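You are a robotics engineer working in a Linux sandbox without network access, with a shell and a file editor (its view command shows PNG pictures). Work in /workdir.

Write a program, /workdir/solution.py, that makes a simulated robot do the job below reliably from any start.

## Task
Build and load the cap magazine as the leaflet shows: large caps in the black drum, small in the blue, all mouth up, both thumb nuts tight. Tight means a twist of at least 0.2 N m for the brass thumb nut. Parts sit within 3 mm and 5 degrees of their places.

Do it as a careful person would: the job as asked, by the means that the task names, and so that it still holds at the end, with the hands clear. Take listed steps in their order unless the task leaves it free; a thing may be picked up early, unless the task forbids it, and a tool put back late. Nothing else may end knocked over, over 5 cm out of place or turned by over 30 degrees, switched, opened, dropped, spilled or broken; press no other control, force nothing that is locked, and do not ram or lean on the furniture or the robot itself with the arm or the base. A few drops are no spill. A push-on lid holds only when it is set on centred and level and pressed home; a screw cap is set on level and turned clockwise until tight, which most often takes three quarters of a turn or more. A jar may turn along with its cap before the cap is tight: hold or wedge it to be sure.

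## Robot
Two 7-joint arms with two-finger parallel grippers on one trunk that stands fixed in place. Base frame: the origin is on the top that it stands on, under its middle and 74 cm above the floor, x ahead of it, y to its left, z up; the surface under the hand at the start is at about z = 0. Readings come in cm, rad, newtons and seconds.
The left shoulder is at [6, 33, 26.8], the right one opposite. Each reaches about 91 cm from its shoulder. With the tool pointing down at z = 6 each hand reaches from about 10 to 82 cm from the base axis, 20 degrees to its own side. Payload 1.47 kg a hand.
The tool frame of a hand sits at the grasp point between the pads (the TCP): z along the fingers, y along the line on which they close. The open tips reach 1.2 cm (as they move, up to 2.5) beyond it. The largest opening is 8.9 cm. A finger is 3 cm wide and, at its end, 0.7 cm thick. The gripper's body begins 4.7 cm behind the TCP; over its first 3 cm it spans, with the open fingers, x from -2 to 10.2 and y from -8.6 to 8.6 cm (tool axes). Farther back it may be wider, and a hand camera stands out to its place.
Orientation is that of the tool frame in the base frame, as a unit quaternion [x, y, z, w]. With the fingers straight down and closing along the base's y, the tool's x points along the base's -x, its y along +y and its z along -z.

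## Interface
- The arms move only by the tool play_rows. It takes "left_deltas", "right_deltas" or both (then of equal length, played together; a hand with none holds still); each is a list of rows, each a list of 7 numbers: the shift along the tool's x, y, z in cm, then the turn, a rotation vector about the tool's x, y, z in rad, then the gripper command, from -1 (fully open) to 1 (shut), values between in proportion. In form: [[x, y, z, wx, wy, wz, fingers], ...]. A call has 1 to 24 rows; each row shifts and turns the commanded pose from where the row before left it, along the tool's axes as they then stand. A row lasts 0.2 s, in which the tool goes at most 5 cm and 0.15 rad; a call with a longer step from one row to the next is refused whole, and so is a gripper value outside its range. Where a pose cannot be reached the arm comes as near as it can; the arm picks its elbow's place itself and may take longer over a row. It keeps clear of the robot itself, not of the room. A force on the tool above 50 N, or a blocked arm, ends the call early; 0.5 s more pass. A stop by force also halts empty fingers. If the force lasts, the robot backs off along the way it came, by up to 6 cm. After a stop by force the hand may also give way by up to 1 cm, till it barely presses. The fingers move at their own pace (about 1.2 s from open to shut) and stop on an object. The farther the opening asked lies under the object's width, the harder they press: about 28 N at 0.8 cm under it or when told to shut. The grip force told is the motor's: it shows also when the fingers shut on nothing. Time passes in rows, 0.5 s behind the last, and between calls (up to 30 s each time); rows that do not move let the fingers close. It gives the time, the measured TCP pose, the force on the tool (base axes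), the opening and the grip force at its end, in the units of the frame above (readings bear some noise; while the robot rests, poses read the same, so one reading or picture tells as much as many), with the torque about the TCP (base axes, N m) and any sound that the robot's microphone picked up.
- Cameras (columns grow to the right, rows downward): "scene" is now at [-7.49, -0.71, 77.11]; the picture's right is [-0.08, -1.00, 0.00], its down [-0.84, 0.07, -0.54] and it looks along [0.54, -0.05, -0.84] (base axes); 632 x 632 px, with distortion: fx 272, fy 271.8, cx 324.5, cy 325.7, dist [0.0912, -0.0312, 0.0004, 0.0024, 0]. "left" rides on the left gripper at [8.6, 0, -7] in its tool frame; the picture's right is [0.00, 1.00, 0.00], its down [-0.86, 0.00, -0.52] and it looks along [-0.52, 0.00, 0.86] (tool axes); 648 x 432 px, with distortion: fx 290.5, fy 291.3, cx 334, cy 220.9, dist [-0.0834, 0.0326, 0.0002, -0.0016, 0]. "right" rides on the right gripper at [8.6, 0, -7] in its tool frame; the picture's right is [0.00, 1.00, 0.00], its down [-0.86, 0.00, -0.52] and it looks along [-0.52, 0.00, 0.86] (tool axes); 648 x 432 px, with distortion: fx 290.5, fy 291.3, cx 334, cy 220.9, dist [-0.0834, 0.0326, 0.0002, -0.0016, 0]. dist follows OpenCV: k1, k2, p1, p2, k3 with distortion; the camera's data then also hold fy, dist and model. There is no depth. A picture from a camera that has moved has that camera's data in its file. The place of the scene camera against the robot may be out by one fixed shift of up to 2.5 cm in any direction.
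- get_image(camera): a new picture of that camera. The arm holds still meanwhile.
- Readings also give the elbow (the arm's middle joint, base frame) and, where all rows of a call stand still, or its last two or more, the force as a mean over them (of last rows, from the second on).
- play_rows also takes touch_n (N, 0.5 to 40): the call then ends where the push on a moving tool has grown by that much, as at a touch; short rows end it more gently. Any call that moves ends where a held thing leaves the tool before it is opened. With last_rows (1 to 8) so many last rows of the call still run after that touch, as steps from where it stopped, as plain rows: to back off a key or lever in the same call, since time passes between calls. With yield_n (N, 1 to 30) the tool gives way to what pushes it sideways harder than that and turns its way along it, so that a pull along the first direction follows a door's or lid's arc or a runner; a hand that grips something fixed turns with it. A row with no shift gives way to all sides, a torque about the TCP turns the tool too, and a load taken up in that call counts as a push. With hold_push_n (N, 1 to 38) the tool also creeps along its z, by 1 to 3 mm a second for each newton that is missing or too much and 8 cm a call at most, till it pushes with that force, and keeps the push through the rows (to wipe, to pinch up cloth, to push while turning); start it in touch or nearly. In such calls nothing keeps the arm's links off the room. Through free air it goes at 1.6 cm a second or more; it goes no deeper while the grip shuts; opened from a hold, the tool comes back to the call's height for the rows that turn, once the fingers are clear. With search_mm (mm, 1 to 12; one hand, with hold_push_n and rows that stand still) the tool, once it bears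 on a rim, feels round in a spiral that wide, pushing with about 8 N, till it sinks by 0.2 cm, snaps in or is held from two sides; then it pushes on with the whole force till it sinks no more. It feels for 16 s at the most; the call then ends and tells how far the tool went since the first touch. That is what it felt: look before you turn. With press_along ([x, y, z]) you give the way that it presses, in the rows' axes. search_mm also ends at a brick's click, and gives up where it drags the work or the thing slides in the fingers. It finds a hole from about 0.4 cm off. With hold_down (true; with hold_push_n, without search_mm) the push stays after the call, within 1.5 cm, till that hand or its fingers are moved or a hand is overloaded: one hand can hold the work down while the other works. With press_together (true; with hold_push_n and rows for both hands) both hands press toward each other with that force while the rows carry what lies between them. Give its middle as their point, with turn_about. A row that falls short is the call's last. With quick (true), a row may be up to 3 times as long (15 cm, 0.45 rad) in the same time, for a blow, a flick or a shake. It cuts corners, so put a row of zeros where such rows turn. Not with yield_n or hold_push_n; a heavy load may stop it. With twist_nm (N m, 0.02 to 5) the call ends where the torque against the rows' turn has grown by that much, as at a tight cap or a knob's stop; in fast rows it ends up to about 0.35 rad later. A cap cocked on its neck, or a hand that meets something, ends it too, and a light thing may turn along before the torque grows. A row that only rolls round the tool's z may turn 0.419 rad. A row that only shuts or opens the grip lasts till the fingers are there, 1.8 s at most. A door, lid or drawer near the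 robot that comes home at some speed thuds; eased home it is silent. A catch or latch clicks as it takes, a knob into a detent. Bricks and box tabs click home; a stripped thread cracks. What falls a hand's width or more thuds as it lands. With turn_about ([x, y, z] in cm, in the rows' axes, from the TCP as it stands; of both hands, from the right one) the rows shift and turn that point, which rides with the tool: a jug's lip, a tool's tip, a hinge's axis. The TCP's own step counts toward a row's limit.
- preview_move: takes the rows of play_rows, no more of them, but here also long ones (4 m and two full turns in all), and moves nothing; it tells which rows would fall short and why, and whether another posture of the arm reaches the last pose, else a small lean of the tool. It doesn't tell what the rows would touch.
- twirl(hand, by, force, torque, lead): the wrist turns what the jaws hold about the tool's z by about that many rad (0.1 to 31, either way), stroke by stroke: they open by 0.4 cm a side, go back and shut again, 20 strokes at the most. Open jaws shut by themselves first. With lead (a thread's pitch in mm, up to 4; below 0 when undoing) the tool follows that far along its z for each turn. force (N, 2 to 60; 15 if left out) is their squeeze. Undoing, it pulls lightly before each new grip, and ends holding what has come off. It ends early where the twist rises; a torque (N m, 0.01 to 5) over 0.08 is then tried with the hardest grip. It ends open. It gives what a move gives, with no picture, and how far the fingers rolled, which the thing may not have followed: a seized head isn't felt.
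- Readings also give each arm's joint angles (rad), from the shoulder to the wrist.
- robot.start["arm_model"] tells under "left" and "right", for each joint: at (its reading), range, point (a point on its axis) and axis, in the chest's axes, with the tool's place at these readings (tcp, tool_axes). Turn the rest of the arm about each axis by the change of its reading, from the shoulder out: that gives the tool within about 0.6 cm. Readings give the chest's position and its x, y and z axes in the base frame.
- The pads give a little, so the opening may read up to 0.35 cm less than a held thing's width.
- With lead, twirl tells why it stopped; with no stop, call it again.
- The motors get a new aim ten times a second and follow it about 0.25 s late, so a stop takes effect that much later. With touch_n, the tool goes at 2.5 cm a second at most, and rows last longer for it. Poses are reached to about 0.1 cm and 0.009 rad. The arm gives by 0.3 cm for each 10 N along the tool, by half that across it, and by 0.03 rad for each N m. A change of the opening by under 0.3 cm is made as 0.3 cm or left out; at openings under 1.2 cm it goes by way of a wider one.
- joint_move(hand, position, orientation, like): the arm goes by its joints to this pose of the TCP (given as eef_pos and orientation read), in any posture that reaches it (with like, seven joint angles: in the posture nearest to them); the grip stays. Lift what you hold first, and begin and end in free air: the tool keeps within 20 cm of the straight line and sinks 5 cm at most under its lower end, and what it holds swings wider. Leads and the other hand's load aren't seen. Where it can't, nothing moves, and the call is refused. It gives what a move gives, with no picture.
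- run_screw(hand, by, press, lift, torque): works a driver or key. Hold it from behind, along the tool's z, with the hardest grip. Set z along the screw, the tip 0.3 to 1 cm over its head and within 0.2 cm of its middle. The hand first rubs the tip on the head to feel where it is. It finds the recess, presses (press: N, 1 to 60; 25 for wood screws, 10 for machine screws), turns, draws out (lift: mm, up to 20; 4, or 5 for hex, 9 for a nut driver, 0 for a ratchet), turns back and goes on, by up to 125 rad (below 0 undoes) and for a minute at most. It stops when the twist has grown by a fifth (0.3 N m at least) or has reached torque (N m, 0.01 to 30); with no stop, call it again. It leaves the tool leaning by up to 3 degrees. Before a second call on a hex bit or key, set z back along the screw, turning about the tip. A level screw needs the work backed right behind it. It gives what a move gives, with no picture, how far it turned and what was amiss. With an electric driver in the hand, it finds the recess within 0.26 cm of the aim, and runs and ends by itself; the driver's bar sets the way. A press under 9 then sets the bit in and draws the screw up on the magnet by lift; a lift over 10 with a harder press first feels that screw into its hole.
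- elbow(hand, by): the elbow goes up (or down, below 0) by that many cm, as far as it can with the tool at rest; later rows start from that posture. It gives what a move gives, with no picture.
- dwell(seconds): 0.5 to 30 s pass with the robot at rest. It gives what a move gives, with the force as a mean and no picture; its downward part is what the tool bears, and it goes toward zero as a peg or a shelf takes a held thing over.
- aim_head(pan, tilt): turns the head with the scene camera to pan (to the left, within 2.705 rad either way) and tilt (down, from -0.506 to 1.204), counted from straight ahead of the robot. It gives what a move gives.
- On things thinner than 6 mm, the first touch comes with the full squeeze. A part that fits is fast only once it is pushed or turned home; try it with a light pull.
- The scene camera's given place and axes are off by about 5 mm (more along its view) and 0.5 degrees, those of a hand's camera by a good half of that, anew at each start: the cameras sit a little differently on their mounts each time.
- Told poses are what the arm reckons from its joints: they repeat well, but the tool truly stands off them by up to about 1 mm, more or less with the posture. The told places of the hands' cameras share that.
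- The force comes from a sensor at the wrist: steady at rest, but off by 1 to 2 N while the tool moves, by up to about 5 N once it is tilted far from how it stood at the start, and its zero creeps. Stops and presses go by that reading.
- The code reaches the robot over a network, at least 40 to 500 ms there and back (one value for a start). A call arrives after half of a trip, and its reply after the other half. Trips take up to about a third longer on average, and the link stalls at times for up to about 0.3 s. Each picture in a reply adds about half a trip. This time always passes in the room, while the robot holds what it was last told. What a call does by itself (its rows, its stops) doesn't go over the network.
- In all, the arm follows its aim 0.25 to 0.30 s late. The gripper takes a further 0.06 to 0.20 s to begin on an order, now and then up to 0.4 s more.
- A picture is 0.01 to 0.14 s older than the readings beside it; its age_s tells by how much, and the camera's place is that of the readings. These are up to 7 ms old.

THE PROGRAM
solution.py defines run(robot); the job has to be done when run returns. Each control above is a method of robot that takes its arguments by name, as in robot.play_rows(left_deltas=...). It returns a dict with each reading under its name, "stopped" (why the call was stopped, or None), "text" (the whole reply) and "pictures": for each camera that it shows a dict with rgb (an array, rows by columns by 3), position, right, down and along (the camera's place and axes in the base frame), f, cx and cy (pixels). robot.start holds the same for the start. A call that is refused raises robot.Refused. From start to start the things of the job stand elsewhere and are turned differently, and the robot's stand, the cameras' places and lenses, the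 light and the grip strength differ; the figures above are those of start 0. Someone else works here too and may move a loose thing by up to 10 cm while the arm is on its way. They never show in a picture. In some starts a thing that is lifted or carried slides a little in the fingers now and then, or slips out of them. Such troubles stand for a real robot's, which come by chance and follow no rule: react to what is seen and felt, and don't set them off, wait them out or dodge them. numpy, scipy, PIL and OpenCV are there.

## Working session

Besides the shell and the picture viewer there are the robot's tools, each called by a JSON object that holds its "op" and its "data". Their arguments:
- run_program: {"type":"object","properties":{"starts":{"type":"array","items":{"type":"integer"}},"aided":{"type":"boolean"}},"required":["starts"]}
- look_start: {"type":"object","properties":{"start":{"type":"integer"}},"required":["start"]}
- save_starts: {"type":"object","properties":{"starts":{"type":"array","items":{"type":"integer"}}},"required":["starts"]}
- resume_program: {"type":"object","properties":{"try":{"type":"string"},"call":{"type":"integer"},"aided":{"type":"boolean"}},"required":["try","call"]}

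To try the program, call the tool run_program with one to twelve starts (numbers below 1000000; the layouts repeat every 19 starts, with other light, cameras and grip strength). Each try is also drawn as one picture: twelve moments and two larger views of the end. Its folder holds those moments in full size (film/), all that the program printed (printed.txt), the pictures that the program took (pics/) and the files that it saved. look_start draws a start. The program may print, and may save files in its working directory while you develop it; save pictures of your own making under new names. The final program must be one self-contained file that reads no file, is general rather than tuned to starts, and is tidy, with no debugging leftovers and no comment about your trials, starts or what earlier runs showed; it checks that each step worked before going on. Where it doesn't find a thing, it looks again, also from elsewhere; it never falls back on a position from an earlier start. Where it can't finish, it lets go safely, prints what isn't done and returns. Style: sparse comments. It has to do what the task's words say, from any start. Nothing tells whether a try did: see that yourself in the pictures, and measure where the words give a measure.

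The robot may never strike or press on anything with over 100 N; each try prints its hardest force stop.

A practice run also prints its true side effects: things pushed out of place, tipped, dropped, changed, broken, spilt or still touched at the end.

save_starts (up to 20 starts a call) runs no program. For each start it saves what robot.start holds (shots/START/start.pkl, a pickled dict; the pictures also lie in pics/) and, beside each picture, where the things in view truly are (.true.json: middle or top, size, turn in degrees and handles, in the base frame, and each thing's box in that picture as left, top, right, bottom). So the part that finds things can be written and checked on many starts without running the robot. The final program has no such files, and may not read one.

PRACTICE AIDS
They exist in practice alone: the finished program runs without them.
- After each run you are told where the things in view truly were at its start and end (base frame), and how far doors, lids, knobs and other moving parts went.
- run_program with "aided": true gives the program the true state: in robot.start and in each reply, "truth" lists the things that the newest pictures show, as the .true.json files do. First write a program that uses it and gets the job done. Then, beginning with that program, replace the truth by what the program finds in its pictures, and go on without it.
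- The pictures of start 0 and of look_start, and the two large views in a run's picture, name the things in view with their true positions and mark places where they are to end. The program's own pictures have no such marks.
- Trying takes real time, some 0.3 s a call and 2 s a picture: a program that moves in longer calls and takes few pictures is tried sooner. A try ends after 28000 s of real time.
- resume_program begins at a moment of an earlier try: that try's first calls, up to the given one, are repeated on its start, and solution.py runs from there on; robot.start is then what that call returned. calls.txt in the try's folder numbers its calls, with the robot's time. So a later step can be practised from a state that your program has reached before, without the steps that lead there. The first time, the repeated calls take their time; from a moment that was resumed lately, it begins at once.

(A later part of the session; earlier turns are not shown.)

```bash
cd /workdir; cat src/e_arm.py src/f_table.py
```

```text
# The robot.

SHOULDERS = {"left": np.array([6.0, 33.0, 26.8]), "right": np.array([6.0, -33.0, 26.8])}
JOINT_LOW = np.array([-2.3, -1.25, -1.0, -0.5, -2.6, 0.3, -2.85])
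JOINT_HIGH = np.array([2.9, 1.9, 1.0, 3.1, 2.6, 2.5, 2.85])
CAMERA = np.array([8.6, 0.0, -7.0])
OPEN = 8.8
PAD = 1.5
# Prisms: x, y, yaw, half x, half y, corner radius, bottom, top.
MAST = np.array([(0, 0, 0, 0, 0, 5.2, 0, 5.5), (-2, 0, 0, 8.8, 2, 0.9, 5, 11), (-1.5, 0, 0, 1, 0, 2.7, 5, 24),
                 (-5, 0, 0, 2, 0, 3, 24, 46), (-8, 0, 0, 2, 0, 3.5, 46, 70), (-8, 0, 0, 2, 3, 7, 68, 90)], float)
COLUMNS = np.array([(x, y, 0, 0, 0, *size) for x, y, _ in SHOULDERS.values()
                    for size in ((6.4, 0, 1.5), (5.3, 0, 17), (7.5, 17, 34))], float)
KEEP_OUT = np.vstack([MAST, COLUMNS, [(x + ahead, y, 0, 0, 0, 6.95, 3.05, 11)
                                      for x, y, _ in SHOULDERS.values() for ahead in (1.7, -3.2)]])


class Trouble(Exception):
    """A step went wrong in a way that another attempt may put right."""


class Refusal(Trouble):
    """The robot would not do what was asked, and has not moved."""


def unhindered(stopped):
    if stopped:
        raise Trouble(stopped)


def hand_down(yaw=0.0, tilt=0.0):
    """Fingers down; the camera is toward the robot at yaw 0 and sinks as the tilt grows."""
    return yawed(yaw) @ pitched(np.pi - np.asarray(tilt, float))


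def tip_length(width):
    return np.interp(width, (2.2, 3.1, 4.4, 6.7, 8.9), (2.51, 2.47, 2.35, 1.96, 1.22))


def finger_clouds(width):
    """Convex pieces of the gripper that its own camera sees, in the tool frame."""
    half, tip = width / 2, tip_length(width)
    clouds = [box((-2.1, 2.1), (-4.4, 4.4), (-4.9, -7))]
    for s in (-1, 1):
        clouds += [box((-PAD, PAD), (s * half, s * (half + 0.65)), (tip, tip - 4.3)),
                   box((-1, 1), (s * half, s * (half + 1.2)), (tip - 1.2, tip - 4.3)),
                   np.r_[box((-PAD, PAD), (s * half, s * (half + 1.6)), (tip - 3.9, tip - 5.3)),
                         box((-PAD, PAD), (s * 1.2, s * 3), (-6.5,))],
                   np.r_[box((-0.8, 0.8), (s * half, s * (half + 1.6)), (tip - 4.4,)),
                         box((-0.8, 0.8), (s * (0.75 * half + 5.1),), (-4.2 - 0.1 * width, -5.4))]]
    return clouds


def hand_balls(width):
    """Points and balls (x, y, z, radius) that cover the hand, in the tool frame."""
    half, tip = width / 2, tip_length(width)
    side = [(x, y, tip - z, 0) for x, y, z in box(np.linspace(-PAD, PAD, 5), (half, half + 0.65), (0, 0.9))]
    side += [(x, y, tip - z, 0) for x, y, z in box((-PAD, PAD), (half, half + 0.65), (1.8, 2.8, 3.8))]
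    side += [(x, half + 1.2, tip - z, 0) for x in (-1, 0, 1) for z in (1.1, 2.4)]
    side += [(x, half + 0.7, tip - 4.7, 1.0) for x in (-0.6, 0.6)]
    side += [(0, half + 2.3, -4.3, 1.1), (0, 0.75 * half + 4.1, -5.3, 1.1), (0, 2.3, -7, 2.4), (0, 1.2, -10.5, 3.2),
             (0, 1, -14, 3.8), (0, 4.6, -15, 1.6), (-1.1, 3.9, -5.5, 1), (1.1, 3.9, -5.5, 1), (-5.3, 1.3, -8.3, 0.4)]
    middle = [(0, 0, -7, 2.3), (9.4, 0, -8.3, 2.0), (6.3, 0, -11, 1.2), (-3.8, 0, -9.9, 2.0), (0, 0, -18, 4.2),
              (0, 0, -22.5, 4.6), (0, 0, -27, 5.0)]
    return np.array(side + [(x, -y, z, r) for x, y, z, r in side] + middle)


def posture(side, poses):
    """Joint angles with the elbow up, and their slack (below 0 if out of reach)."""
    shoulder, along = SHOULDERS[side], poses[..., :3, 2]
    upper, fore = np.hypot(5.25, 29.3), np.hypot(7.75, 34.25)
    flange = place_of(poses) - 24.7 * along - shoulder
    crank = unit(cross(cross(UP, place_of(poses) - shoulder), -along))
    for _ in range(8):
        wrist = flange - 7.6 * crank
        span, out = np.linalg.norm(wrist, axis=-1), unit(wrist * (1, 1, 0))
        lean = np.arctan2(dot(wrist, out), wrist[..., 2])
        first = lean - np.arccos(np.clip((upper ** 2 + span ** 2 - fore ** 2) / (2 * upper * span), -1, 1))
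        second = lean + np.arccos(np.clip((fore ** 2 + span ** 2 - upper ** 2) / (2 * fore * span), -1, 1))
        second = second + np.arctan2(7.75, 34.25)
        forearm = out * np.sin(second)[..., None] + UP * np.cos(second)[..., None]
        across = cross(UP, out)
        hinge = unit(cross(forearm, along))
        hinge = hinge * np.sign(dot(hinge, across))[..., None]
        crank = cross(along, hinge)

    def angle(a, b, axis):
        return np.arctan2(dot(cross(a, b), axis), dot(a, b))

    sign = -1 if side == "left" else 1
    lift = first - np.arctan2(5.25, 29.3)
    joints = np.stack([sign * np.arctan2(out[..., 1], out[..., 0]), lift, 0 * lift, second - lift,
                       sign * angle(across, hinge, forearm), angle(forearm, along, hinge),
                       sign * angle(crank, poses[..., :3, 0], along)], -1)
    room = np.minimum(upper + fore - 0.8 - span, dot(flange, out) - 10)
    room = np.where(np.linalg.norm(flange - 7.6 * crank - wrist, axis=-1) < 0.2, room, -1)
    return joints, np.minimum(room / 4, np.minimum(joints - JOINT_LOW, JOINT_HIGH - joints).min(-1) / 0.3)


def placed_balls(poses, balls):
    centres = carried(poses, balls[:, :3])
    return np.concatenate([centres, np.broadcast_to(balls[:, 3:], centres.shape[:-1] + (1,))], -1)


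def clearance(balls, prisms, within=5.0):
    """Least gap between each set of balls and any of the prisms, as far as it is within a distance."""
    sets = balls.reshape(-1, *balls.shape[-2:])
    low = (sets[..., :3] - sets[..., 3:]).min(0, initial=np.inf)[:, None] - within
    high = (sets[..., :3] + sets[..., 3:]).max(0, initial=-np.inf)[:, None] + within
    reach = (np.hypot(prisms[:, 3], prisms[:, 4]) + prisms[:, 5])[:, None]
    near = (low < np.c_[prisms[:, :2] + reach, prisms[:, 7]]) & (high > np.c_[prisms[:, :2] - reach, prisms[:, 6]])
    ball, prism = np.nonzero(near.all(-1))
    x, y, yaw, half_x, half_y, corner, bottom, top = prisms[prism].astype(np.float32).T
    at_x, at_y, at_z, radius = np.moveaxis(balls.astype(np.float32), -1, 0)[..., ball]
    dx, dy = at_x - x, at_y - y
    u, v = abs(dx * np.cos(yaw) + dy * np.sin(yaw)) - half_x, abs(dy * np.cos(yaw) - dx * np.sin(yaw)) - half_y

    def outside(a, b):
        return np.hypot(np.maximum(a, 0), np.maximum(b, 0)) + np.minimum(np.maximum(a, b), 0)

    return (outside(outside(u, v) - corner, np.maximum(at_z - top, bottom - at_z)) - radius).min(-1, initial=within)


def beside(spots, prisms):
    """The distance over the table from each spot to the nearest of the prisms."""
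    flat = np.array(prisms, float).reshape(-1, 8) * (1, 1, 1, 1, 1, 1, 0, 0) + (0, 0, 0, 0, 0, 0, -99, 99)
    return clearance(np.insert(spots, 3, 0, axis=-1)[..., None, :], flat, 99.0)


def backed(poses, height):
    """Tool poses drawn back by a height: straight up, but along the tool where the robot's body is near."""
    slant = poses[..., :3, 2] * (1, 1, 0) / poses[..., 2:3, 2] * (beside(place_of(poses), KEEP_OUT) < 5)[..., None]
    return frame(np.asarray(height)[..., None] * (UP + slant)) @ poses


def line(start, end, stride, spin=None):
    """Evenly spaced poses after start up to end; spin is the turn about the vertical, which may be the long way."""
    spin = wrap(yaw_of(end) - yaw_of(start)) if spin is None else spin
    rest = turn_of(np.linalg.inv(start) @ yawed(-spin) @ end)
    shift = place_of(end) - place_of(start)
    count = max(np.linalg.norm(shift) / stride, (abs(spin) + np.linalg.norm(rest)) / min(0.14, 0.04 * stride + 0.01))
    share = np.linspace(0, 1, int(count) + 2)[1:]
    poses = yawed(share * spin) @ start @ frame(turn=np.outer(share, rest))
    poses[:, :3, 3] = place_of(start) + np.outer(share, shift)
    return poses


class Arm:
    def __init__(self, robot, side, readings):
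        self.robot, self.side, self.readings = robot, side, readings
        self.model = {key: np.array(value, float) for key, value in robot.start["arm_model"][side].items()}
        self.tool = frame(self.model["tcp"], Rotation.from_matrix(self.model["tool_axes"].T).as_rotvec())
        self.offset = self.mount = np.eye(4)
        self.opening = OPEN

    @property
    def pose(self):
        turn = Rotation.from_quat(self.readings[self.side + "_orientation"]).as_rotvec()
        return self.offset @ frame(self.readings[self.side + "_eef_pos"], turn)

    @property
    def width(self):
        return self.readings[self.side + "_width"]

    @property
    def joints(self):
        return np.array(self.readings[self.side + "_joint angles"])

    @property
    def holds(self):
        return self.width > self.opening + 0.35

    def call(self, control, **arguments):
        try:
            reply = getattr(self.robot, control)(**arguments)
        except self.robot.Refused as refusal:
            raise Refusal(f"{control} was refused: {refusal}") from refusal
        self.readings.update(reply)
        return reply.get("stopped") or next((key for key in reply if "out of reach" in key), None)

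    def rows(self, poses):
        steps = np.linalg.inv(np.concatenate([[self.pose], poses[:-1]])) @ poses
        fingers = np.clip(1 - (self.opening + 0.04) / 4.44, -1, 1)
        return np.c_[place_of(steps), turn_of(steps), np.full(len(steps), fingers)].round(6).tolist()

    def follow(self, poses, **options):
        """Plays rows through the poses; gives the reason if that was stopped."""
        rows = self.rows(poses)
        for first in range(0, len(rows), 24):
            stopped = self.call("play_rows", **{self.side + "_deltas": rows[first:first + 24]}, **options)
            if stopped:
                return stopped
        return None

    def reaches(self, goal):
        """Whether the robot will let the tool go straight to a pose."""
        preview = self.robot.preview_move(**{self.side + "_deltas": self.rows(goal[None])})
        return "fall short" not in preview["text"]

    def slide(self, goal, stride=3.0, **options):
        return self.follow(line(self.pose, goal, stride), **options)

    def lower(self, goal, stride, **options):
        """Comes down to a pose; gives the height by which it stays short."""
        drop = self.pose[2, 3] - goal[2, 3]
        self.follow(backed(goal, np.linspace(drop, 0, int(abs(drop) / stride) + 2)[1:]), **options)
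        return self.pose[2, 3] - goal[2, 3]

    def feel(self, width_mm, force):
        down = -self.pose[2, :3]
        self.follow(self.pose[None], hold_push_n=force, search_mm=width_mm, press_along=down.tolist())

    def open(self, opening):
        if abs(opening - self.width) > 0.3:
            self.grip(opening)
        self.opening = opening

    def grip(self, opening):
        self.opening = opening
        self.follow(self.pose[None])

    def swing(self, goal):
        return self.call("joint_move", hand=self.side, position=(place_of(goal) - place_of(self.offset)).tolist(),
                         orientation=Rotation.from_matrix(goal[:3, :3]).as_quat().tolist(),
                         like=posture(self.side, goal)[0].tolist())

    def chain(self, joints):
        """For joint angles: a point on each joint's axis, the axes, and the tool's pose."""
        points, axes = self.model["point"], self.model["axis"]
        links = frame(points, (joints - self.model["at"])[..., None] * axes) @ frame(-points)
        moved = frame(SHOULDERS[self.side] * UP)
        for k in range(7):
            moved = links[..., k, :, :] = moved @ links[..., k, :, :]
        return carried(links, points[:, None])[..., 0, :], dot(links[..., :3, :3], axes[:, None]), moved @ self.tool

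    def track(self, joints, poses):
        """The joint angles that rows through these poses bring about, or None if the arm can't follow."""
        path = []
        for pose in poses:
            for _ in range(2):
                points, axes, tool = self.chain(joints)
                error = np.r_[(place_of(pose) - place_of(tool)) / 100, turn_of(pose @ np.linalg.inv(tool))]
                lever = np.c_[cross(axes, place_of(tool) - points) / 100, axes]
                joints = joints + lever @ np.linalg.solve(lever.T @ lever + 1e-5 * np.eye(6), error)
            if abs(error).max() > 0.004 or (abs(joints - self.model["range"].T) < 0.08).any():
                return None
            path.append(joints)

    def drift(self, joints, pose):
        """How far the upper arm has strayed from its usual posture."""
        return abs(joints - posture(self.side, pose)[0])[:3].max()

    def arc(self, joints, goal):
        """The joint angles along a swing to a pose, or None if that would stray too far to be allowed."""
        end, slack = posture(self.side, goal)
        path = np.linspace(joints, end, int(abs(end - joints).max() / 0.04) + 12)
        places = place_of(self.chain(path)[2])
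        sag = places[[0, -1], 2].min() - places[:, 2].min()
        bulge = np.linalg.norm(places - np.linspace(places[0], places[-1], len(path)), axis=1).max()
        return path if slack > 0 and sag < 3.5 and bulge < 17 else None

    def balls(self, joints, width, load=()):
        """Balls that cover the arm, its hand and the points of a load."""
        points, axes, tool = self.chain(joints)
        upper, elbow, wrist = np.moveaxis(points, -2, 0)[2:5]
        outer, back, aside = np.moveaxis(axes, -2, 0)[3:6] * np.sign(SHOULDERS[self.side][1])
        links = [(upper, 5.5), (elbow, 5.5), (elbow + 6.3 * outer, 5.3), (wrist + 27 * back, 6),
                 (wrist + 27 * back + 6 * outer, 5.3), (wrist + 18 * back, 5), (wrist + 9 * back + 4 * aside, 5.3),
                 (wrist + 6 * aside, 5), (wrist, 5.8)]
        links = np.stack([np.insert(centre, 3, radius, axis=-1) for centre, radius in links], -2)
        hand = np.vstack([hand_balls(width), np.insert(np.reshape(load, (-1, 3)), 3, 0, axis=1)])
        return np.concatenate([placed_balls(tool, hand), links], -2)

    def prisms(self, pose):
        """The arm in a pose, as an obstacle to the other one."""
        balls = [*self.balls(posture(self.side, pose)[0], OPEN), (*SHOULDERS[self.side], 7.5)]
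        return np.array([(x, y, 0, 0, 0, r + 6, z - r - 3, z + r + 3) for x, y, z, r in balls if r > 1.5])

    def look(self):
        """A picture from the hand's camera, taken once the arm has come to rest."""
        for _ in range(3):
            before = place_of(self.pose)
            self.call("get_image", camera=self.side)
            if np.linalg.norm(place_of(self.pose) - before) < 0.22:
                break
        view = View(self.readings["pictures"][self.side])
        view.correct(self.offset, self.mount)
        view.hide([carried(self.pose, cloud) for cloud in finger_clouds(self.width)])
        return view


# What is known about the table.

WALL = 47.0


def prisms_of(kind, pose):
    x, y, z = place_of(pose)
    if pose[2, 2] > 0.999:
        return [(x, y, yaw_of(pose), *solid[:3], -1, z + solid[3]) for solid in kind.solids]
    body = carried(pose, np.vstack([kind.body, kind.shell]))
    (x, y), sides, angle = cv2.minAreaRect(body[:, :2].astype(np.float32))
    corner = min(sides) / 4
    return [(x, y, np.radians(angle), *(np.divide(sides, 2) - corner), corner, -1, body[:, 2].max())]


class Table:
    def __init__(self, bench, leaflet):
        self.bench = bench
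        self.leaflet = np.linalg.inv(bench) @ leaflet
        self.loose, self.seats = [], []
        self.spots = carried(bench, box(np.arange(-40, 45, 3.0), np.arange(-62, 63, 3.0), (0,)))
        self.bare = np.zeros(len(self.spots), bool)
        self.unseen = np.ones(len(self.spots), bool)

    @property
    def posts(self):
        return self.bench @ frame(box((0,), (-POST_OFFSET, POST_OFFSET), (0,)))

    def lay_out(self, blue_end):
        """Works out the places of all parts, in the leaflet's order."""
        posts = self.posts[::int(blue_end)]
        self.seats = [Seat(kind, raised(post, BASE_TOP)) for kind, post in zip(DRUMS, posts)]
        for kind, floor, post in zip(CAPS, POCKET_FLOORS, posts):
            pockets = sorted(raised(post @ POCKETS, floor), key=lambda pocket: apart(pocket, self.bench).round(1))
            self.seats += [Seat(kind, pocket, mouth=BASE_TOP + DISC_TOP) for pocket in pockets]
        self.seats += [Seat(COVER, raised(self.bench, POST_TOP)), *[Seat(NUT, raised(p, NUT_FOOT)) for p in posts]]

    @property
    def mounted(self):
        return [seat for seat in self.seats if seat.filled]

    @property
    def covered(self):
        return any(seat.kind is COVER for seat in self.mounted)

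    def like(self, kind):
        return [thing for thing in self.loose if thing.kind is kind]

    def missing(self, kinds, counts=lambda thing: True):
        things = [*filter(counts, self.loose), *self.mounted]
        return [kind for kind in kinds if sum(t.kind is kind for t in things) < kind.count]

    def furniture(self):
        def prism(pose, *size):
            return (*place_of(pose)[:2], yaw_of(pose), *size)

        found = [*prisms_of(BASE, self.bench), prism(self.bench @ frame((WALL + 50, 0, 0)), 50, 200, 0, -1, 200)]
        for post in self.posts:
            found += [prism(post, 0, 0, 0.8, -1, POST_TOP), prism(post, 0, 0, 0.45, -1, STUD_TOP)]
        for share in np.arange(8) / 8:
            front = share * LEAFLET_LEAN
            step = self.bench @ self.leaflet @ frame(((front + LEAFLET_DEPTH) / 2, 0, 0))
            found.append(prism(step, (LEAFLET_DEPTH - front) / 2, 21.5, 0.7, -1, (share + 0.15) * LEAFLET_TOP))
        return np.array(found)

    def obstacles(self, without=None):
        things = [t for t in self.loose + self.mounted if t is not without]
        return np.vstack([self.furniture(), KEEP_OUT, *[prisms_of(t.kind, t.pose) for t in things]])

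    def ledges(self):
        """The flat tops on which a dropped part may come to lie, highest first."""
        flat = [Thing(BASE, self.bench), *[t for t in self.loose + self.mounted if t.kind.period and t.upright]]
        return sorted((prisms_of(t.kind, t.pose)[0] for t in flat), key=lambda prism: -prism[-1])

    def floor_under(self, view, pixel):
        for ledge in self.ledges():
            if beside(view.ground(pixel, ledge[-1] + 0.7), ledge) < 0.1:
                return ledge[-1]
        return None

    def absorb(self, view, dropped=None):
        """Brings the list of loose things up to date from a view; a part of the dropped kind may lie anywhere."""
        view.hide([carried(self.bench @ self.leaflet, LEAFLET * (1, 1.03, 1.05))])
        metal = view.open * cv2.dilate(np.float32(view.orange > 0.3), np.ones((15, 15)))
        view.hide([slab(hx + r - 0.3, hy + r - 0.3, r - 0.3, *np.linspace(low, high, 4)) + (x, y, 0)
                   for x, y, _, hx, hy, r, low, high in np.vstack([MAST[:4], COLUMNS])])
        view.open = np.maximum(view.open, metal)
        exposed = (NUT,) if self.covered else CAPS
        view.hide([carried(seat.pose, seat.kind.body) for seat in self.mounted if seat.kind in exposed])
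        whole, base = view.open.copy(), carried(self.bench, BASE.body)
        view.hide([base, *[carried(seat.pose, seat.kind.edges[0]) for seat in self.mounted]])
        view.grade()
        found = find_things(view, LOOSE, lambda pixel: 0.0)
        ledges = self.ledges()
        self.merge(view, [t for t in found if t.kind.period or beside(t.middle, ledges) > 0])
        self.note_seen(view)
        view.open = whole
        kinds = self.missing({seat.kind: None for seat in self.seats}, lambda t: t.on_table and t.kind is not dropped)
        if kinds:
            self.find_strays(view, kinds, view.shadow(base, 2))
        view.open = whole

    def find_strays(self, view, kinds, base):
        """Looks for parts on top of the magazine and of other things."""
        view.open = view.open.copy()
        for seat in self.seats:
            if seat.kind in kinds and seat.kind is NUT and not seat.filled:
                perched = Thing(NUT, raised(seat.pose, NUT_RUN))
                top = view.project(carried(perched.pose, lathe((0.6 * NUT.radius, NUT.height))))
                if view.sample(view.tints["brass"], top).mean() > 0.5 and sits(view, perched):
                    view.hide([carried(perched.pose, NUT.body)])
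                    self.merge(view, [perched])
            if seat.filled and seat.kind in DRUMS:
                base &= ~view.shadow(carried(seat.pose, seat.kind.body * (0.97, 0.97, 1)))
            if seat.filled and seat.kind.period:
                view.tints[seat.kind.tint][view.shadow(carried(seat.pose, seat.kind.body), 3)] = 0
        view.discount(base)
        if self.covered:
            view.tints["metal"] = view.tints["brass"]
        else:
            view.hide([carried(post, POST) for post in self.posts])
        view.hide([carried(t.pose, t.kind.body) for t in self.loose if t.on_table and not t.kind.period])
        self.merge(view, find_things(view, kinds, lambda pixel: self.floor_under(view, pixel)))

    def merge(self, view, found):
        for old in list(self.loose):
            rivals = [new for new in found if self.same_place(old, new)]
            if rivals:
                new = max(rivals, key=lambda thing: thing.quality)
                moved = np.linalg.norm(old.middle - new.middle) > 0.8 and new.quality > 0.45
                if new.quality > 0.85 * old.quality or moved:
                    new.disturbed = old.disturbed or moved
                    self.loose.remove(old)
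                else:
                    found = [thing for thing in found if thing is not new]
            elif self.is_gone(view, old):
                self.forget(old)
        self.loose += found

    def note_seen(self, view):
        pixels = view.project(self.spots)
        sharp = np.linalg.norm(self.spots - place_of(view.eye), axis=1) < 50
        sharp &= (self.spots - place_of(view.eye)) @ view.eye[:3, 2] > 1
        clear = view.well_open()
        self.unseen &= ~(sharp & (view.sample(clear, pixels) > 0.9))
        self.bare |= sharp & (view.sample(clear * view.tints["table"], pixels) > 0.6)

    @staticmethod
    def same_place(a, b):
        gap = np.linalg.norm((a.middle - b.middle)[:2])
        if a.kind is b.kind:
            return gap < 1.2 * a.kind.solids[0][2] + a.kind.solids[0][3] / 4 + 2 * a.kind.solids[0][0]
        return gap < (1.1 if a.kind.period or b.kind.period else 0.9 * (a.kind.radius + b.kind.radius))

    @staticmethod
    def is_gone(view, thing):
        ray = thing.middle - place_of(view.eye)
        if np.linalg.norm(ray) > 50 or ray @ view.eye[:3, 2] < 3:
            return False
        area = view.shadow(carried(thing.pose, thing.kind.body)) & (view.well_open() > 0)
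        if area.sum() < 1.5 * (thing.kind.radius * view.scale(thing.middle)) ** 2:
            return False
        return view.tints[thing.kind.tint][area].mean() < 0.3

    def doubt(self, place, reach):
        """Has the table around a place looked at again."""
        self.unseen |= np.linalg.norm((self.spots - place)[:, :2], axis=1) < reach

    def forget(self, thing):
        if thing in self.loose:
            self.loose.remove(thing)
        self.doubt(thing.middle, 14)
```

```bash
cd /workdir; cat src/g_moves.py src/h_survey.py
```

```text
# Getting about.

SPINS = np.arange(24) * np.pi / 12
LIFT = 4.2


class Mover:
    """Moves one arm at a time over the table while the other one is parked."""

    def __init__(self, robot):
        self.robot = robot
        self.readings = dict(robot.start)
        self.arms = [Arm(robot, side, self.readings) for side in SHOULDERS]
        self.active = None
        self.table = None
        self.berths, self.troubles = {}, []
        self.barred = []        # tool poses that turned out to be out of reach
        self.tried = []         # grips tried since a part was last mounted
        self.mishap = None      # where a load was lost or would not go in

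    @contextmanager
    def attempt(self):
        """Ends a block at a trouble, or at readings that make no sense, and notes why."""
        try:
            yield
        except (Trouble, LookupError, ValueError, cv2.error) as trouble:
            self.troubles.append(str(trouble))

    def other(self, arm):
        return self.arms[1 - self.arms.index(arm)]

    @staticmethod
    def folded(arm, outward):
        bearing = outward * np.sign(SHOULDERS[arm.side][1])
        return frame(SHOULDERS[arm.side] * (1, 1, 0)) @ yawed(bearing) @ frame((31, 0, 39)) @ hand_down(np.pi)

    def parking(self, arm):
        """A pose in which an arm is out of the other's way, and the room that it takes there."""
        if arm not in self.berths:
            walls = np.vstack([self.table.furniture(), MAST])
            poses = [self.folded(arm, outward) for outward in (1.1, 0.5, 0.0)]
            pose = next((p for p in poses if self.gaps(arm, posture(arm.side, p)[0], OPEN, walls) > 4), poses[-1])
            self.berths[arm] = pose, arm.prisms(pose)
        return self.berths[arm]

    def park(self):
        self.go(self.active, self.parking(self.active)[0])

    def use(self, arm):
        if self.active not in (arm, None):
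            self.park()
        self.active = arm

    def obstacles(self, arm, without=None):
        return np.vstack([self.table.obstacles(without), self.parking(self.other(arm))[1]])

    @staticmethod
    def gaps(arm, joints, width, obstacles, load=(), skim=False):
        """The room around the arm at these joint angles; with skim, what it stays just above doesn't count."""
        balls = arm.balls(joints, width, load)
        lowest = balls[..., 2] - balls[..., 3]
        if skim:
            obstacles = obstacles[obstacles[:, 7] > lowest.min() - 0.08]
        return np.minimum(clearance(balls, obstacles), (lowest + (balls[..., 3] == 0)).min(-1))

    def strain(self, arm, poses, width, obstacles, rise=0.0):
        """What it costs to come down to each pose; infinite where that can't be done."""
        cost = np.zeros(len(poses))
        for lifted in {0.0, rise}:
            joints, slack = posture(arm.side, backed(poses, lifted))
            for barred in self.barred:
                cost += 15 * np.exp(-(((backed(poses, lifted) - barred) * (4, 4, 4, 1)) ** 2).sum((1, 2)))
            cost += np.where(slack > 0, 0.6 * (1 - np.clip(slack, 0, 1)) ** 2, np.inf)
            cost += 6 * ramp(abs(joints[:, 0]), 1.2, 1.7)
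            able = np.isfinite(cost)
            if able.any():
                gap = self.gaps(arm, joints[able], width, obstacles, skim=True)
                cost[able] += np.where(gap > 0.05, 4 * (1 - np.clip(gap / 0.9, 0, 1)) ** 2, np.inf)
        return cost

    def travel(self, arm, poses):
        """Roughly the seconds that it takes to get to each pose."""
        start = arm.pose if self.active in (arm, None) else self.parking(arm)[0]
        roll = abs(posture(arm.side, poses)[0][..., 6] - posture(arm.side, start)[0][6])
        change = 4.0 * (self.active not in (arm, None))
        return np.linalg.norm(place_of(poses) - place_of(start), axis=-1) / 25 + roll + change

    def ways(self, arm, start, goal, by_rows):
        """Lists of legs (end, spin) to try, the better ones first; a leg without a spin is a swing by the joints."""
        def level(pose, height):
            return raised(pose, max(0.0, height - pose[2, 3]))

        top = max(start[2, 3], goal[2, 3])
        heights = [0, *(top + np.array([0, 1.5, 3, 6, 10])), *[h for h in (24, 32, 39) if h > top + 12]]
        short = wrap(yaw_of(goal) - yaw_of(start))
        manners = [(short, short - 2 * np.pi * np.sign(short)), (None,)]
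        for spins in manners if by_rows else manners[::-1]:
            for height, spin in itertools.product(heights, spins):
                yield [(level(start, height), 0.0), (level(goal, height), spin), (goal, 0.0)]
        for bearing, height, first, last in itertools.product((0.0, -0.5), (39, 22), (0, 14, 30), (0, 14, 30)):
            hub = raised(self.folded(arm, bearing), height - 39)
            yield [(level(start, first), 0.0), (hub, None), (level(goal, last), None), (goal, 0.0)]

    def way(self, arm, goal, load, refused):
        """The legs (start, end, spin) of a way that is as clear as a margin asks, or else as its ends are."""
        obstacles, width = self.obstacles(arm), max(arm.width, arm.opening)
        ends = self.gaps(arm, np.array([arm.joints, posture(arm.side, goal)[0]]), width, obstacles, load).min()
        by_rows = dot(arm.pose[:3, 2], goal[:3, 2]) > 0.6 and (len(load) > 0 or self.travel(arm, goal) < 0.7)
        for share, way in itertools.product((1.0, 0.45), self.ways(arm, arm.pose, goal, by_rows)):
            legs, start, joints = [], arm.pose, arm.joints
            for end, spin in way:
                if np.allclose(start, end, atol=0.01):
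                    continue
                if spin is None and (len(refused) > 2 or any(np.allclose(end, to, atol=2) for to in refused)):
                    break
                path = arm.arc(joints, end) if spin is None else arm.track(joints, line(start, end, 1.2, spin))
                margin = min(share * (1.8 if spin is None else 1.1), ends - 0.15)
                if path is None or arm.drift(path[-1], end) > max(0.7, arm.drift(joints, start) + 0.15):
                    break
                if self.gaps(arm, path, width, obstacles, load).min() < margin:
                    break
                legs.append((start, end, spin))
                start, joints = end, path[-1]
            else:
                return legs
        self.barred.append(goal)
        raise Trouble("there is no free way")

    def go(self, arm, goal, load=(), refused=()):
        """Moves the tool, and the points of a load given in its frame, to a pose."""
        self.use(arm)
        for swings, legs in itertools.groupby(self.way(arm, goal, load, refused), lambda leg: leg[2] is None):
            if swings:
                for _, end, _ in legs:
                    try:
                        unhindered(arm.swing(end))
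                    except Refusal:
                        return self.go(arm, goal, load, (*refused, end))
            else:
                poses = np.concatenate([line(a, b, 3.5 if len(load) else 4.5, spin) for a, b, spin in legs])
                unhindered(arm.follow(np.concatenate([poses, poses[-1:]])))
        if np.linalg.norm(place_of(arm.pose) - place_of(goal)) > 1.0:
            self.barred.append(goal)
            raise Trouble("the arm fell short")

    def lookout(self, arms, target, distance, roll, slant):
        """An arm and its pose for looking down at a target from a distance."""
        options = []
        for arm, tilt in itertools.product(arms, (-0.35, 0.0, -0.6, 0.3)):
            poses = frame(target) @ hand_down(SPINS, tilt) @ frame(-CAMERA - distance * np.array([-0.45, 0, 0.89]))
            cost = self.strain(arm, poses, OPEN, self.obstacles(arm)) + 2.5 * abs(tilt - slant)
            joints = posture(arm.side, poses)[0]
            cost += 5 * (self.gaps(arm, joints, OPEN, self.obstacles(arm)) < 2.5)
            if roll is None:
                cost += 0.3 * self.travel(arm, poses)
            else:
                cost += 3 * abs(joints[:, 6] - roll)
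            options.append((cost.min(), arm, poses[cost.argmin()]))
        cost, arm, pose = min(options, key=lambda option: option[0])
        if not np.isfinite(cost):
            raise Trouble("there is no place to look from")
        return arm, pose

# Getting to know the table.

class Surveyor(Mover):

    def fold_arms(self):
        for arm in self.arms:
            goal = self.folded(arm, 0.0)
            try:
                arm.swing(goal)
            except Refusal:
                arm.slide(frame(place_of(goal)) @ hand_down(yaw_of(arm.pose)), 4.5)
                arm.swing(goal)

    def find_bench(self):
        for aim in (None, (0.0, 1.0), (0.5, 0.9), (-0.5, 0.9), (0.0, 0.7)):
            if aim:
                self.robot.aim_head(pan=aim[0], tilt=aim[1])
            view = View(self.robot.get_image(camera="scene")["pictures"]["scene"])
            view.grade()
            base = find_base(view)
            found = None if base is None else find_leaflet(view, base)
            if found:
                return Table(*found)
        raise Trouble("the base and the leaflet are not to be seen")

    def calibrate_cameras(self):
        """Looks at the base's screws with each hand from several sides; gives the views."""
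        table, views, sights = self.table, [], []
        arms = sorted(self.arms, key=lambda a: -np.linalg.norm(SHOULDERS[a.side] - place_of(table.bench)))
        self.active = arms[1]
        for arm in arms:
            good = 0
            for roll, distance in ((2.2, 27), (0.0, 22), (-2.2, 30), (-1.1, 24), (1.1, 24), (0.0, 32)):
                view = self.view_of([arm], place_of(table.bench), distance, roll)
                if view is None:
                    continue
                ways = np.vstack([slides(2.5, 0.05), (0, 0, 0.6, 0, 0, 0)])
                bench, score, _ = view.fit(table.bench, [BASE.body], ways, view.orange)
                screws = find_screws(view, bench) if score > 0.35 else []
                sights += [(arm.side, view, index, view.project(place)) for index, place in screws]
                views.append((arm, view))
                good += len(screws) > 2
                if screws:
                    table.bench = raised(bench, -bench[2, 3])
                if good == 3:
                    break
            if good < 2:
                raise Trouble(f"the {arm.side} camera does not see the base's screws")
        table.bench, fixes, error = calibrate(sights, table.bench)
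        if error > 0.8:
            raise Trouble("the cameras do not agree on the base")
        for arm, view in views:
            arm.offset, arm.mount = fixes[arm.side]
            view.correct(arm.offset, arm.mount)
        return [view for _, view in views]

    def read_labels(self, views):
        """The sign of the base's y at the end that the blue label marks."""
        blue = np.zeros(len(LABELS))
        for view, (index, label) in itertools.product(views, enumerate(LABELS)):
            pixels = view.project(carried(self.table.bench, label + box((-0.3, 0, 0.3), np.linspace(-1, 1, 7), (0,))))
            colour = view.sample(view.colour, pixels)
            blue[index] += ((colour[:, 2] - colour[:, 0] > 0.5) * view.sample(view.open, pixels)).sum()
        if blue.max() < 5:
            raise Trouble("the labels on the base are not to be seen")
        return np.sign(LABELS[blue.argmax(), 1])

    def view_of(self, arms, target, distance, roll=None, slant=-0.3):
        """A picture of a place from a distance, or None if no hand gets there."""
        with self.attempt():
            arm, pose = self.lookout(arms, target, distance, roll, slant)
            self.use(arm)
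            arm.open(OPEN)
            self.go(arm, pose)
            return arm.look()
        return None

    def views_around(self, target, distance, slant=-0.3, roll=0.0):
        views = (self.view_of([self.active], target, distance, roll + turn, slant) for turn in (-2, 0, 2))
        return list(filter(None, views))

    def search(self, kinds, around, looks):
        """Looks over the parts of the table not seen yet, nearest first, until no thing of these kinds is missing."""
        table = self.table
        table.unseen &= beside(table.spots, table.furniture()) > 1.5
        table.unseen &= clearance(np.insert(table.spots, 3, 0, axis=1)[:, None], np.vstack([MAST, COLUMNS])) > 1.5
        for _ in range(looks):
            if not table.missing(kinds) or not table.unseen.any():
                break
            spots = table.spots[table.unseen]
            crowd = (np.linalg.norm(spots[:, None] - spots, axis=-1) < 12).sum(1)
            first = spots[(np.linalg.norm((spots - around)[:, :2], axis=1) - 3 * np.sqrt(crowd)).argmin()]
            table.unseen &= np.linalg.norm(table.spots - first, axis=1) > 4
            view = self.view_of(self.arms, first, 33)
            if view:
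                table.absorb(view)

    def locate(self, seat, near):
        """Looks from several sides for a drum or the cover, which may have fallen onto something or into its seat."""
        table, kind = self.table, seat.kind
        for _ in range(2):
            views = self.views_around(near, 25)
            if len(views) < 2:
                return
            for view in views:
                table.absorb(view)
            thing = find_leaning(views, kind, near)
            if thing.quality > 0.5 and apart(thing.pose, frame(near)) < 7:
                break
            near = place_of(thing.pose) * (1, 1, 0)
        if thing.quality > 0.5:
            seat.filled = abs(thing.pose - seat.pose)[:3, 2:].max() < 0.25 and any(sits(view, seat) for view in views)
            table.loose = [other for other in table.loose if other.kind is not kind] + [thing] * (not seat.filled)

    def sift(self, kind, near):
        """Looks from several sides for a cap that may have fallen onto the magazine or into a pocket."""
        table, spot = self.table, frame(near * (1, 1, 0))
        views = self.views_around(place_of(spot) + 3 * UP, 17, 0.0)
        if len(views) < 2:
            return
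        for seat in table.seats:
            if seat.kind in CAPS and apart(seat.pose, spot) < 8:
                seat.filled = seat.filled + sum(sits(view, seat) for view in views) > 1
        table.loose = [t for t in table.loose if t.on_table or t.kind not in CAPS or apart(t.pose, spot) > 7]
        if sum(seat.kind is kind for seat in table.mounted) == kind.count:
            return
        for view in views:
            table.absorb(view, kind)
        for view in views:
            view.hide([carried(t.pose, t.kind.body) for t in table.loose if t.on_table and not t.kind.period])
        thing = find_tumbled(views, kind, place_of(spot))
        if thing.quality > 0.66 and sum(apart(tried, thing.pose) < 3 for tried in self.tried) < 4:
            table.loose = [t for t in table.loose if t.on_table or t.kind not in CAPS or apart(t.pose, spot) > 7]
            table.loose.append(thing)

    def seek(self, seat):
        """Looks for the parts for a seat whose place is not known; tells whether one is needed and at hand."""
        table, kind, base = self.table, seat.kind, place_of(self.table.bench)
        mishap, self.mishap = self.mishap, None
        near = place_of(self.active.pose if mishap is None else mishap) * (1, 1, 0)
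        if kind.period and table.missing([kind], lambda thing: thing.on_table):
            self.locate(seat, near)
        if kind in CAPS and mishap is not None:
            self.sift(kind, near)
        for target, distance, roll in ((near, 24, None), (base, 24, -1.6), (near, 30, 0.0), (base, 24, 1.6)):
            view = table.missing([kind]) and self.view_of([self.active], target, distance, roll)
            if view:
                table.absorb(view)
        self.search([kind], near, 4)
        for place in [t.middle for t in table.like(kind) if not t.on_table][:2] + list(place_of(table.posts)):
            if kind in CAPS and table.missing([kind], lambda thing: thing.on_table or thing.located):
                self.sift(kind, place)
        if table.missing([kind]) and not table.like(kind):
            table.doubt(near, 200)
            self.search([kind], near, 24)
        return not seat.filled and bool(table.like(kind))

    def survey(self):
        self.fold_arms()
        self.table = table = self.find_bench()
        views = self.calibrate_cameras()
        for view in views:
            table.absorb(view)
        self.search(LOOSE, carried(table.bench, [(-8, 0, 0)])[0], 14)
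        table.lay_out(self.read_labels(views))
        for thing in table.loose:
            thing.disturbed = False
```

```bash
cd /workdir; cat src/i_handle.py
```

```text
# Taking and setting down.

TILTS = (0.0, -0.2, 0.2, -0.4, 0.4, -0.55, 0.55, -0.7, 0.7, -0.85)
SPARE = 0.9
# On a lying part's footing: the grip from which a quarter turn stands it up.
STAND_UP = frame((0.55, 0, 0.1)) @ hand_down(0.0, -1.08) @ frame((PAD, 0, -tip_length(0)))


def grasps(floor, width, tilt, offset=0.0, bite=0.25):
    """Tool poses over the origin, one for each spin, with the tips lowest at floor.

    The origin lies offset from the pads' middle, or else where tilted tips are higher by bite.
    """
    offset = offset or np.sign(tilt) * max(0.0, PAD - bite / max(np.tan(abs(tilt)), 0.01))
    height = floor + (PAD - abs(offset)) * np.sin(abs(tilt))
    return frame(height * UP) @ hand_down(SPINS, tilt) @ frame((-offset, 0, -tip_length(width)))


def footing(kind, poses, level=0.0):
    """Level frames under the middle of a part, with x the way that it leans."""
    middles = carried(poses, [(0, 0, kind.height / 2)])[..., 0, :]
    return frame(middles * (1, 1, 0) + level * UP) @ yawed(np.arctan2(poses[..., 1, 2], poses[..., 0, 2]))


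def rescues(thing):
    """Ways to take a thing that can't go straight to its seat: cost, tool poses, width."""
    kind, rise = thing.kind, thing.pose[2, 2]
    if kind.period:
        for tilt in TILTS[:5]:
            poses = thing.pose @ grasps(kind.floor, kind.width, tilt)
            yield 5 + 4 * abs(tilt), poses[abs(poses[:, 2, 1]) < 0.15], kind.width
        return
    foot, middle = footing(kind, thing.pose, thing.bottom), thing.middle[2] - thing.bottom
    floors, turns = (max(0.15, middle - 0.8), middle - 0.3, middle + 0.25), [(slice(None), np.pi / 2)]
    if abs(rise) < 0.95:
        turns = [(sorted({k, 12 - k, 12 + k, -k % 24}), SPINS[k]) for k in (0, 6, 2, 4)]
    if abs(rise) < 0.5:
        yield 1, (foot @ STAND_UP)[None], kind.width
    stances = [(0.0, shift) for shift in (0.0, -0.8, 0.8, -1.15, 1.15)] + [(tilt, 0.0) for tilt in TILTS[1:]]
    stances += [(tilt, np.copysign(1.15, tilt)) for tilt in TILTS[1:5]]
    for floor, (spins, turn), (tilt, shift) in itertools.product(floors[:2 + (abs(rise) > 0.3)], turns, stances):
        skew = np.arcsin(np.sqrt(max(0.0, 1 - rise ** 2)) * np.sin(turn))
        width = kind.width * np.cos(skew) + kind.height * np.sin(skew)
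        cost = 8 + 6 * floor + 2 * abs(tilt) + abs(shift) + np.sin(skew) + 3 * np.sin(2 * skew)
        poses = foot @ grasps(floor, width, tilt, shift, 0.9 if rise > 0.5 else 0.25)[spins]
        yield cost + 6 * (rise < -0.5 and -0.8 < tilt < 0.5), poses, width


def squeezed(kind, pose, width):
    """A part's pose in the tool frame once the pads have centred it and, by its sides, turned it into their plane."""
    middle, axis = Thing(kind, pose).middle, pose[:3, 2]
    normal = cross(axis, unit(axis * (1, 0, 1)))
    turn = unit(normal) * np.arcsin(min(1.0, abs(axis[1]))) * (abs(width - kind.width) < 0.2)
    return frame(middle * (1, 0, 1), turn) @ frame(-middle) @ pose


@dataclass(eq=False)
class Plan:
    cost: float
    arm: Arm
    grasp: np.ndarray
    width: float
    end: np.ndarray = None      # the thing's pose in its seat; without one it goes to a free spot
    shift: np.ndarray = None    # the way that the hand drags it, if it can't be gripped


class Handler(Surveyor):

    def __init__(self, robot):
        super().__init__(robot)
        self.load = None        # what the hand holds, with its pose in the tool frame
        self.retreat = None     # the height from which the hand came down

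    def effort(self, arm, thing, picks, width):
        """What it costs to take a thing by each of these tool poses."""
        cost = self.strain(arm, picks, width + SPARE, self.obstacles(arm, thing), LIFT)
        for tried in self.tried:
            alike = abs((picks - tried) * (2, 2, 2, 1)) < 0.8
            cost += 2 * alike.all((1, 2)) + 2 * alike[..., 2:].all((1, 2))
        return cost + 0.2 * self.travel(arm, backed(picks, LIFT))

    def plan_move(self, thing, goal, tilts, hover):
        """The easiest way to take a thing that stands on the table and put it at a goal, or None."""
        kind, best = thing.kind, None
        steps = np.arange(len(SPINS))
        fitting = (steps[:, None] - steps) % max(1, round(kind.period / SPINS[1])) == 0
        for tilt, arm in itertools.product(tilts, self.arms):
            if best and best.cost < 4 * abs(tilt):
                break
            holds = grasps(kind.floor, kind.width, tilt)
            picks, puts = thing.pose @ holds, goal @ holds
            take = self.effort(arm, thing, picks, kind.width) + 1.5 * (kind is COVER) * np.sin(SPINS) ** 2
            if np.isfinite(take).any():
                put = self.strain(arm, puts, kind.width + SPARE, self.obstacles(arm, thing), hover)
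                roll = posture(arm.side, picks)[0][:, 6, None] - posture(arm.side, puts)[0][:, 6]
                cost = np.where(fitting, take[:, None] + put + 0.35 * abs(roll) + 4 * abs(tilt), np.inf)
                i, j = np.unravel_index(cost.argmin(), cost.shape)
                if cost[i, j] < (best.cost if best else np.inf):
                    best = Plan(cost[i, j], arm, picks[i], kind.width, goal @ yawed(SPINS[j] - SPINS[i]))
        return best

    def plan_rescue(self, thing):
        best = None
        for (bias, picks, width), arm in itertools.product(rescues(thing), self.arms):
            if best is None or bias < best.cost:
                cost = bias + self.effort(arm, thing, picks, width)
                if cost.min() < (best.cost if best else np.inf):
                    best = Plan(cost.min(), arm, picks[cost.argmin()], width)
        return best

    def plan_drag(self, thing):
        """A way to draw a part into the open with the closed finger tips on top of it; it rolls half as far."""
        body, around, best = carried(thing.pose, thing.kind.shell), self.table.obstacles(thing), None
        top, around = footing(thing.kind, thing.pose, body[:, 2].max()), around[around[:, 7] > thing.bottom + 0.3]
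        stances = [(0.0, offset) for offset in (0.0, -0.6, 0.6, -1.0, 1.0)]
        stances += [(tilt, np.copysign(1.4, tilt)) for tilt in TILTS[1:7]]
        for (tilt, offset), sense in itertools.product(stances, (-1, 1)):
            behind = 0.3 if tilt else PAD - sense * offset
            lengths = np.minimum(3, 2 * behind / (abs(np.sin(SPINS)) + 1e-6))
            shifts = sense * lengths[:, None] * (top @ yawed(SPINS))[:, :3, 0]
            room = np.array([beside(body + share * shifts[:, None], around).min(-1) for share in (0, 0.15, 0.5)])
            bias = np.where(room.min(0) > min(room[0, 0], 0.3) - 0.1, 6 / (0.5 + room[2].clip(0)), np.inf)
            bias += 4 * abs(tilt) + 3 * (abs(offset) + (abs(thing.pose[2, 2]) < 0.5)) * abs(np.cos(SPINS))
            poses = top @ grasps(0.0, 0.0, tilt, offset)
            for arm in self.arms if bias.min() < (best.cost if best else np.inf) else ():
                cost = bias + self.effort(arm, thing, poses, -SPARE)
                cost += self.strain(arm, frame(shifts) @ poses, 0.0, self.obstacles(arm, thing))
                if cost.min() < (best.cost if best else np.inf):
                    best = Plan(cost.min(), arm, poses[cost.argmin()], thing.kind.width, shift=shifts[cost.argmin()])
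        return best

    def examine(self, arm, thing):
        """Looks at a thing from close by and gives it anew, measured finely."""
        view = arm.look()
        if thing.on_table or not (thing.kind.period or thing.located):
            thing.quality = 0.0
            self.table.absorb(view)
        found = min(self.table.like(thing.kind), key=lambda t: apart(t.pose, thing.pose), default=None)
        if found is not None and apart(found.pose, thing.pose) < 3:
            guesses = (found, thing) if self.table.same_place(found, thing) else (found,)
            pose, score = max((refine(view, guess) for guess in guesses), key=lambda fit: fit[1])
            if score > found.kind.clear:
                found.pose, found.quality = pose, score
            if score > found.kind.clear or found.quality > 0 and not (found.upright and found.on_table):
                return found
            self.table.forget(found)
        self.table.forget(thing)
        raise Trouble(f"the {thing.kind.name} is not where it was")

    def approach(self, thing, plan, planner):
        """Brings a hand over a thing, ready to take it."""
        try:
            for _ in range(5):
                arm = plan.arm
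                self.use(arm)
                arm.open(plan.width + SPARE)
                self.go(arm, backed(plan.grasp, LIFT))
                expected = thing.middle
                thing = self.examine(arm, thing)
                anew = planner(thing)
                if anew is None:
                    break
                plan = anew
                near = self.travel(arm, backed(plan.grasp, LIFT)) < (0.5 if plan.end is not None else 0.2)
                near &= np.linalg.norm(thing.middle - expected) < 0.8
                if plan.arm is arm and near and dot(arm.pose[:3, 2], plan.grasp[:3, 2]) > 0.95:
                    return thing, plan
            raise Trouble(f"there is no way to take the {thing.kind.name}")
        finally:
            self.tried.append(plan.grasp)

    def descend(self, arm, thing, goal, width):
        """Comes down around or onto a thing; gives the height by which the hand stayed short."""
        arm.open(width + SPARE)
        tips = carried(goal, box((-PAD, PAD), (0,), (tip_length(width),)))[:, 2].min()
        self.go(arm, backed(goal, carried(thing.pose, thing.kind.body)[:, 2].max() + 0.8 - tips))
        if not arm.reaches(goal):
            self.barred.append(goal)
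            raise Trouble(f"the {thing.kind.name} is too near the robot")
        self.retreat, thing.disturbed = goal[2, 3] + LIFT + 0.8 * (not thing.on_table), True
        short = arm.lower(goal, 0.5, touch_n=5)
        if short > 0.5:
            raise Trouble(f"the fingers met something at the {thing.kind.name}")
        return short

    def pinch(self, arm, thing, grasp, width):
        short, kind = self.descend(arm, thing, grasp, width), thing.kind
        arm.grip((kind.width if thing.upright else min(kind.width, kind.height)) - SPARE)
        return short

    def drag(self, thing, plan):
        arm = plan.arm
        self.descend(arm, thing, plan.grasp, -SPARE)
        arm.follow(np.array([arm.pose] * 4), hold_push_n=4)
        arm.slide(frame(plan.shift) @ arm.pose, 0.4, hold_push_n=4)
        self.release(arm)
        thing.pose, thing.quality = frame(plan.shift / 2) @ thing.pose, 0.0
        self.table.absorb(arm.look())

    def steady(self, arm, cap, floor, bearing):
        """Pinches a cap along a bearing and lets go again, which rights it if it leans that way."""
        width, spins = cap.kind.width + 0.3, abs(np.cos(SPINS)) < 0.55
        spot = frame(place_of(cap.pose)) @ yawed(bearing)
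        stances = [(0.0, -0.8), (0.0, 0.8), *[(tilt, 0.0) for tilt in TILTS[:7]]]
        picks = np.concatenate([spot @ grasps(floor, width, *stance)[spins] for stance in stances])
        cost = self.effort(arm, cap, picks, width + 0.5) + 8 * abs(picks[:, 2, 0]) + 0.5 * apart(picks, spot)
        cost += 9 * abs(picks[:, :3, 1] @ spot[:3, 1])
        if np.isfinite(cost).any():
            self.tried.append(picks[cost.argmin()])
            self.pinch(arm, cap, self.tried[-1], width)
            self.release(arm)

    def take(self, thing, plan):
        arm, kind = plan.arm, thing.kind
        if plan.end is not None and kind in CAPS and thing.disturbed:
            self.steady(arm, thing, kind.floor, yaw_of(plan.grasp))
        short = self.pinch(arm, thing, plan.grasp, plan.width)
        if not arm.holds or plan.end is not None and (short > 0.3 or abs(arm.width + 0.04 - kind.width) > 0.2):
            arm.grip(plan.width + SPARE)
            raise Trouble(f"the fingers did not close well on a {kind.name}")
        self.table.loose.remove(thing)
        self.load = Thing(kind, squeezed(kind, np.linalg.inv(arm.pose) @ thing.pose, arm.width))

    def back_off(self, arm):
        retreat, self.retreat = self.retreat, None
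        unhindered(arm.slide(backed(arm.pose, retreat - arm.pose[2, 3]), 1.5))

    def check_load(self, arm):
        if not arm.holds:
            raise Trouble(f"the {self.load.kind.name} has left the fingers")

    def lift(self, arm):
        self.back_off(arm)
        self.check_load(arm)

    def carry(self, arm, goal):
        load = self.load
        self.go(arm, goal @ np.linalg.inv(load.pose), carried(load.pose, load.kind.shell))
        self.check_load(arm)
        self.retreat = arm.pose[2, 3]

    def release(self, arm):
        if arm.holds:
            arm.grip(arm.width + SPARE)
        self.load, self.retreat = None, arm.pose[2, 3] + LIFT + 0.5
        self.back_off(arm)

    def free_place(self, arm, tilt):
        """A pose on the table for the load with the tool at a tilt, or None; lying, it must be fit to be stood up."""
        kind, table = self.load.kind, self.table
        held = Thing(kind, hand_down(0.0, tilt) @ self.load.pose)
        rest = frame(-held.middle * (1, 1, 0) - held.bottom * UP) @ held.pose
        handy = (apart(frame(table.spots), table.bench) < 36) & (beside(table.spots, KEEP_OUT) > 8)
        spots = table.spots[table.bare & handy]
        spots = spots[beside(spots, table.obstacles()) > kind.solids[0][2] + 2]
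        ends = (frame(spots)[:, None] @ yawed(SPINS) @ rest).reshape(-1, 4, 4)
        tools, onward = ends @ np.linalg.inv(self.load.pose), footing(kind, ends) @ STAND_UP
        lying = abs(rest[2, 2]) < 0.65
        cost = 0.3 * self.travel(arm, tools) + 0.05 * apart(ends, table.bench)
        cost[posture(arm.side, tools)[1] < 0] = np.inf
        if lying:
            cost += 9 * (np.max([posture(side, onward)[1] for side in SHOULDERS], axis=0) < 0.4)
        for tried in self.tried:
            cost += 2 * (apart(ends, tried) < 3)
        best = np.argsort(cost)[:500]
        room = beside(carried(ends[best], kind.shell[::3]), table.obstacles()).min(-1, initial=99)
        cost = cost[best] + self.strain(arm, tools[best], arm.width + SPARE, self.obstacles(arm), LIFT)
        cost += np.where(room > 1, 6 / np.maximum(room, 1), np.inf)
        if lying:
            cost += np.min([np.minimum(12, self.strain(hand, onward[best], 4.0, self.obstacles(hand), LIFT)
                                       + 2 * (hand is not arm)) for hand in self.arms], axis=0)
        return ends[best[cost.argmin()]] if np.isfinite(cost).any() else None

    def set_down(self, arm):
        """Puts the load on a free spot of the table: upright if the grip allows that, or else so that it lies."""
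        x, y, z = self.load.pose[:3, 2]
        upright, present = np.arctan2(-x, -z), np.arcsin(-arm.pose[2, 0])
        lying = wrap(upright + np.pi / 2, np.pi)
        toppling = lying - np.copysign((0.3, 0.55), lying - present) if abs(upright - present) > 2.6 else ()
        tilts = (upright, lying, *toppling, present) if abs(y) < 0.2 else (present,)
        places = (self.free_place(arm, tilt) for tilt in tilts if abs(tilt) < 1.2)
        end = next((place for place in places if place is not None), None)
        if end is None:
            raise Trouble(f"there is no room for the {self.load.kind.name}")
        self.carry(arm, raised(end, LIFT))
        goal = end @ np.linalg.inv(self.load.pose)
        if not arm.slide(raised(goal, 1.6), 1.0, touch_n=4):
            arm.lower(raised(goal, -0.3), 0.25, touch_n=3)
        self.table.loose.append(Thing(self.load.kind, end, 0.0))
        self.release(arm)
        self.table.absorb(arm.look())

    def tidy(self):
        """After a mishap: gets the hand clear, and puts down what it still holds."""
        arm = self.active
        if self.load and self.mishap is None:
            self.mishap = arm.pose
        if self.load and not arm.holds:
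            self.load = None
            self.table.doubt(place_of(arm.pose), 14)
        if arm.holds and not self.load:
            arm.grip(arm.width + SPARE)
        if self.retreat is not None:
            self.back_off(arm)
        if self.load:
            self.set_down(arm)
```

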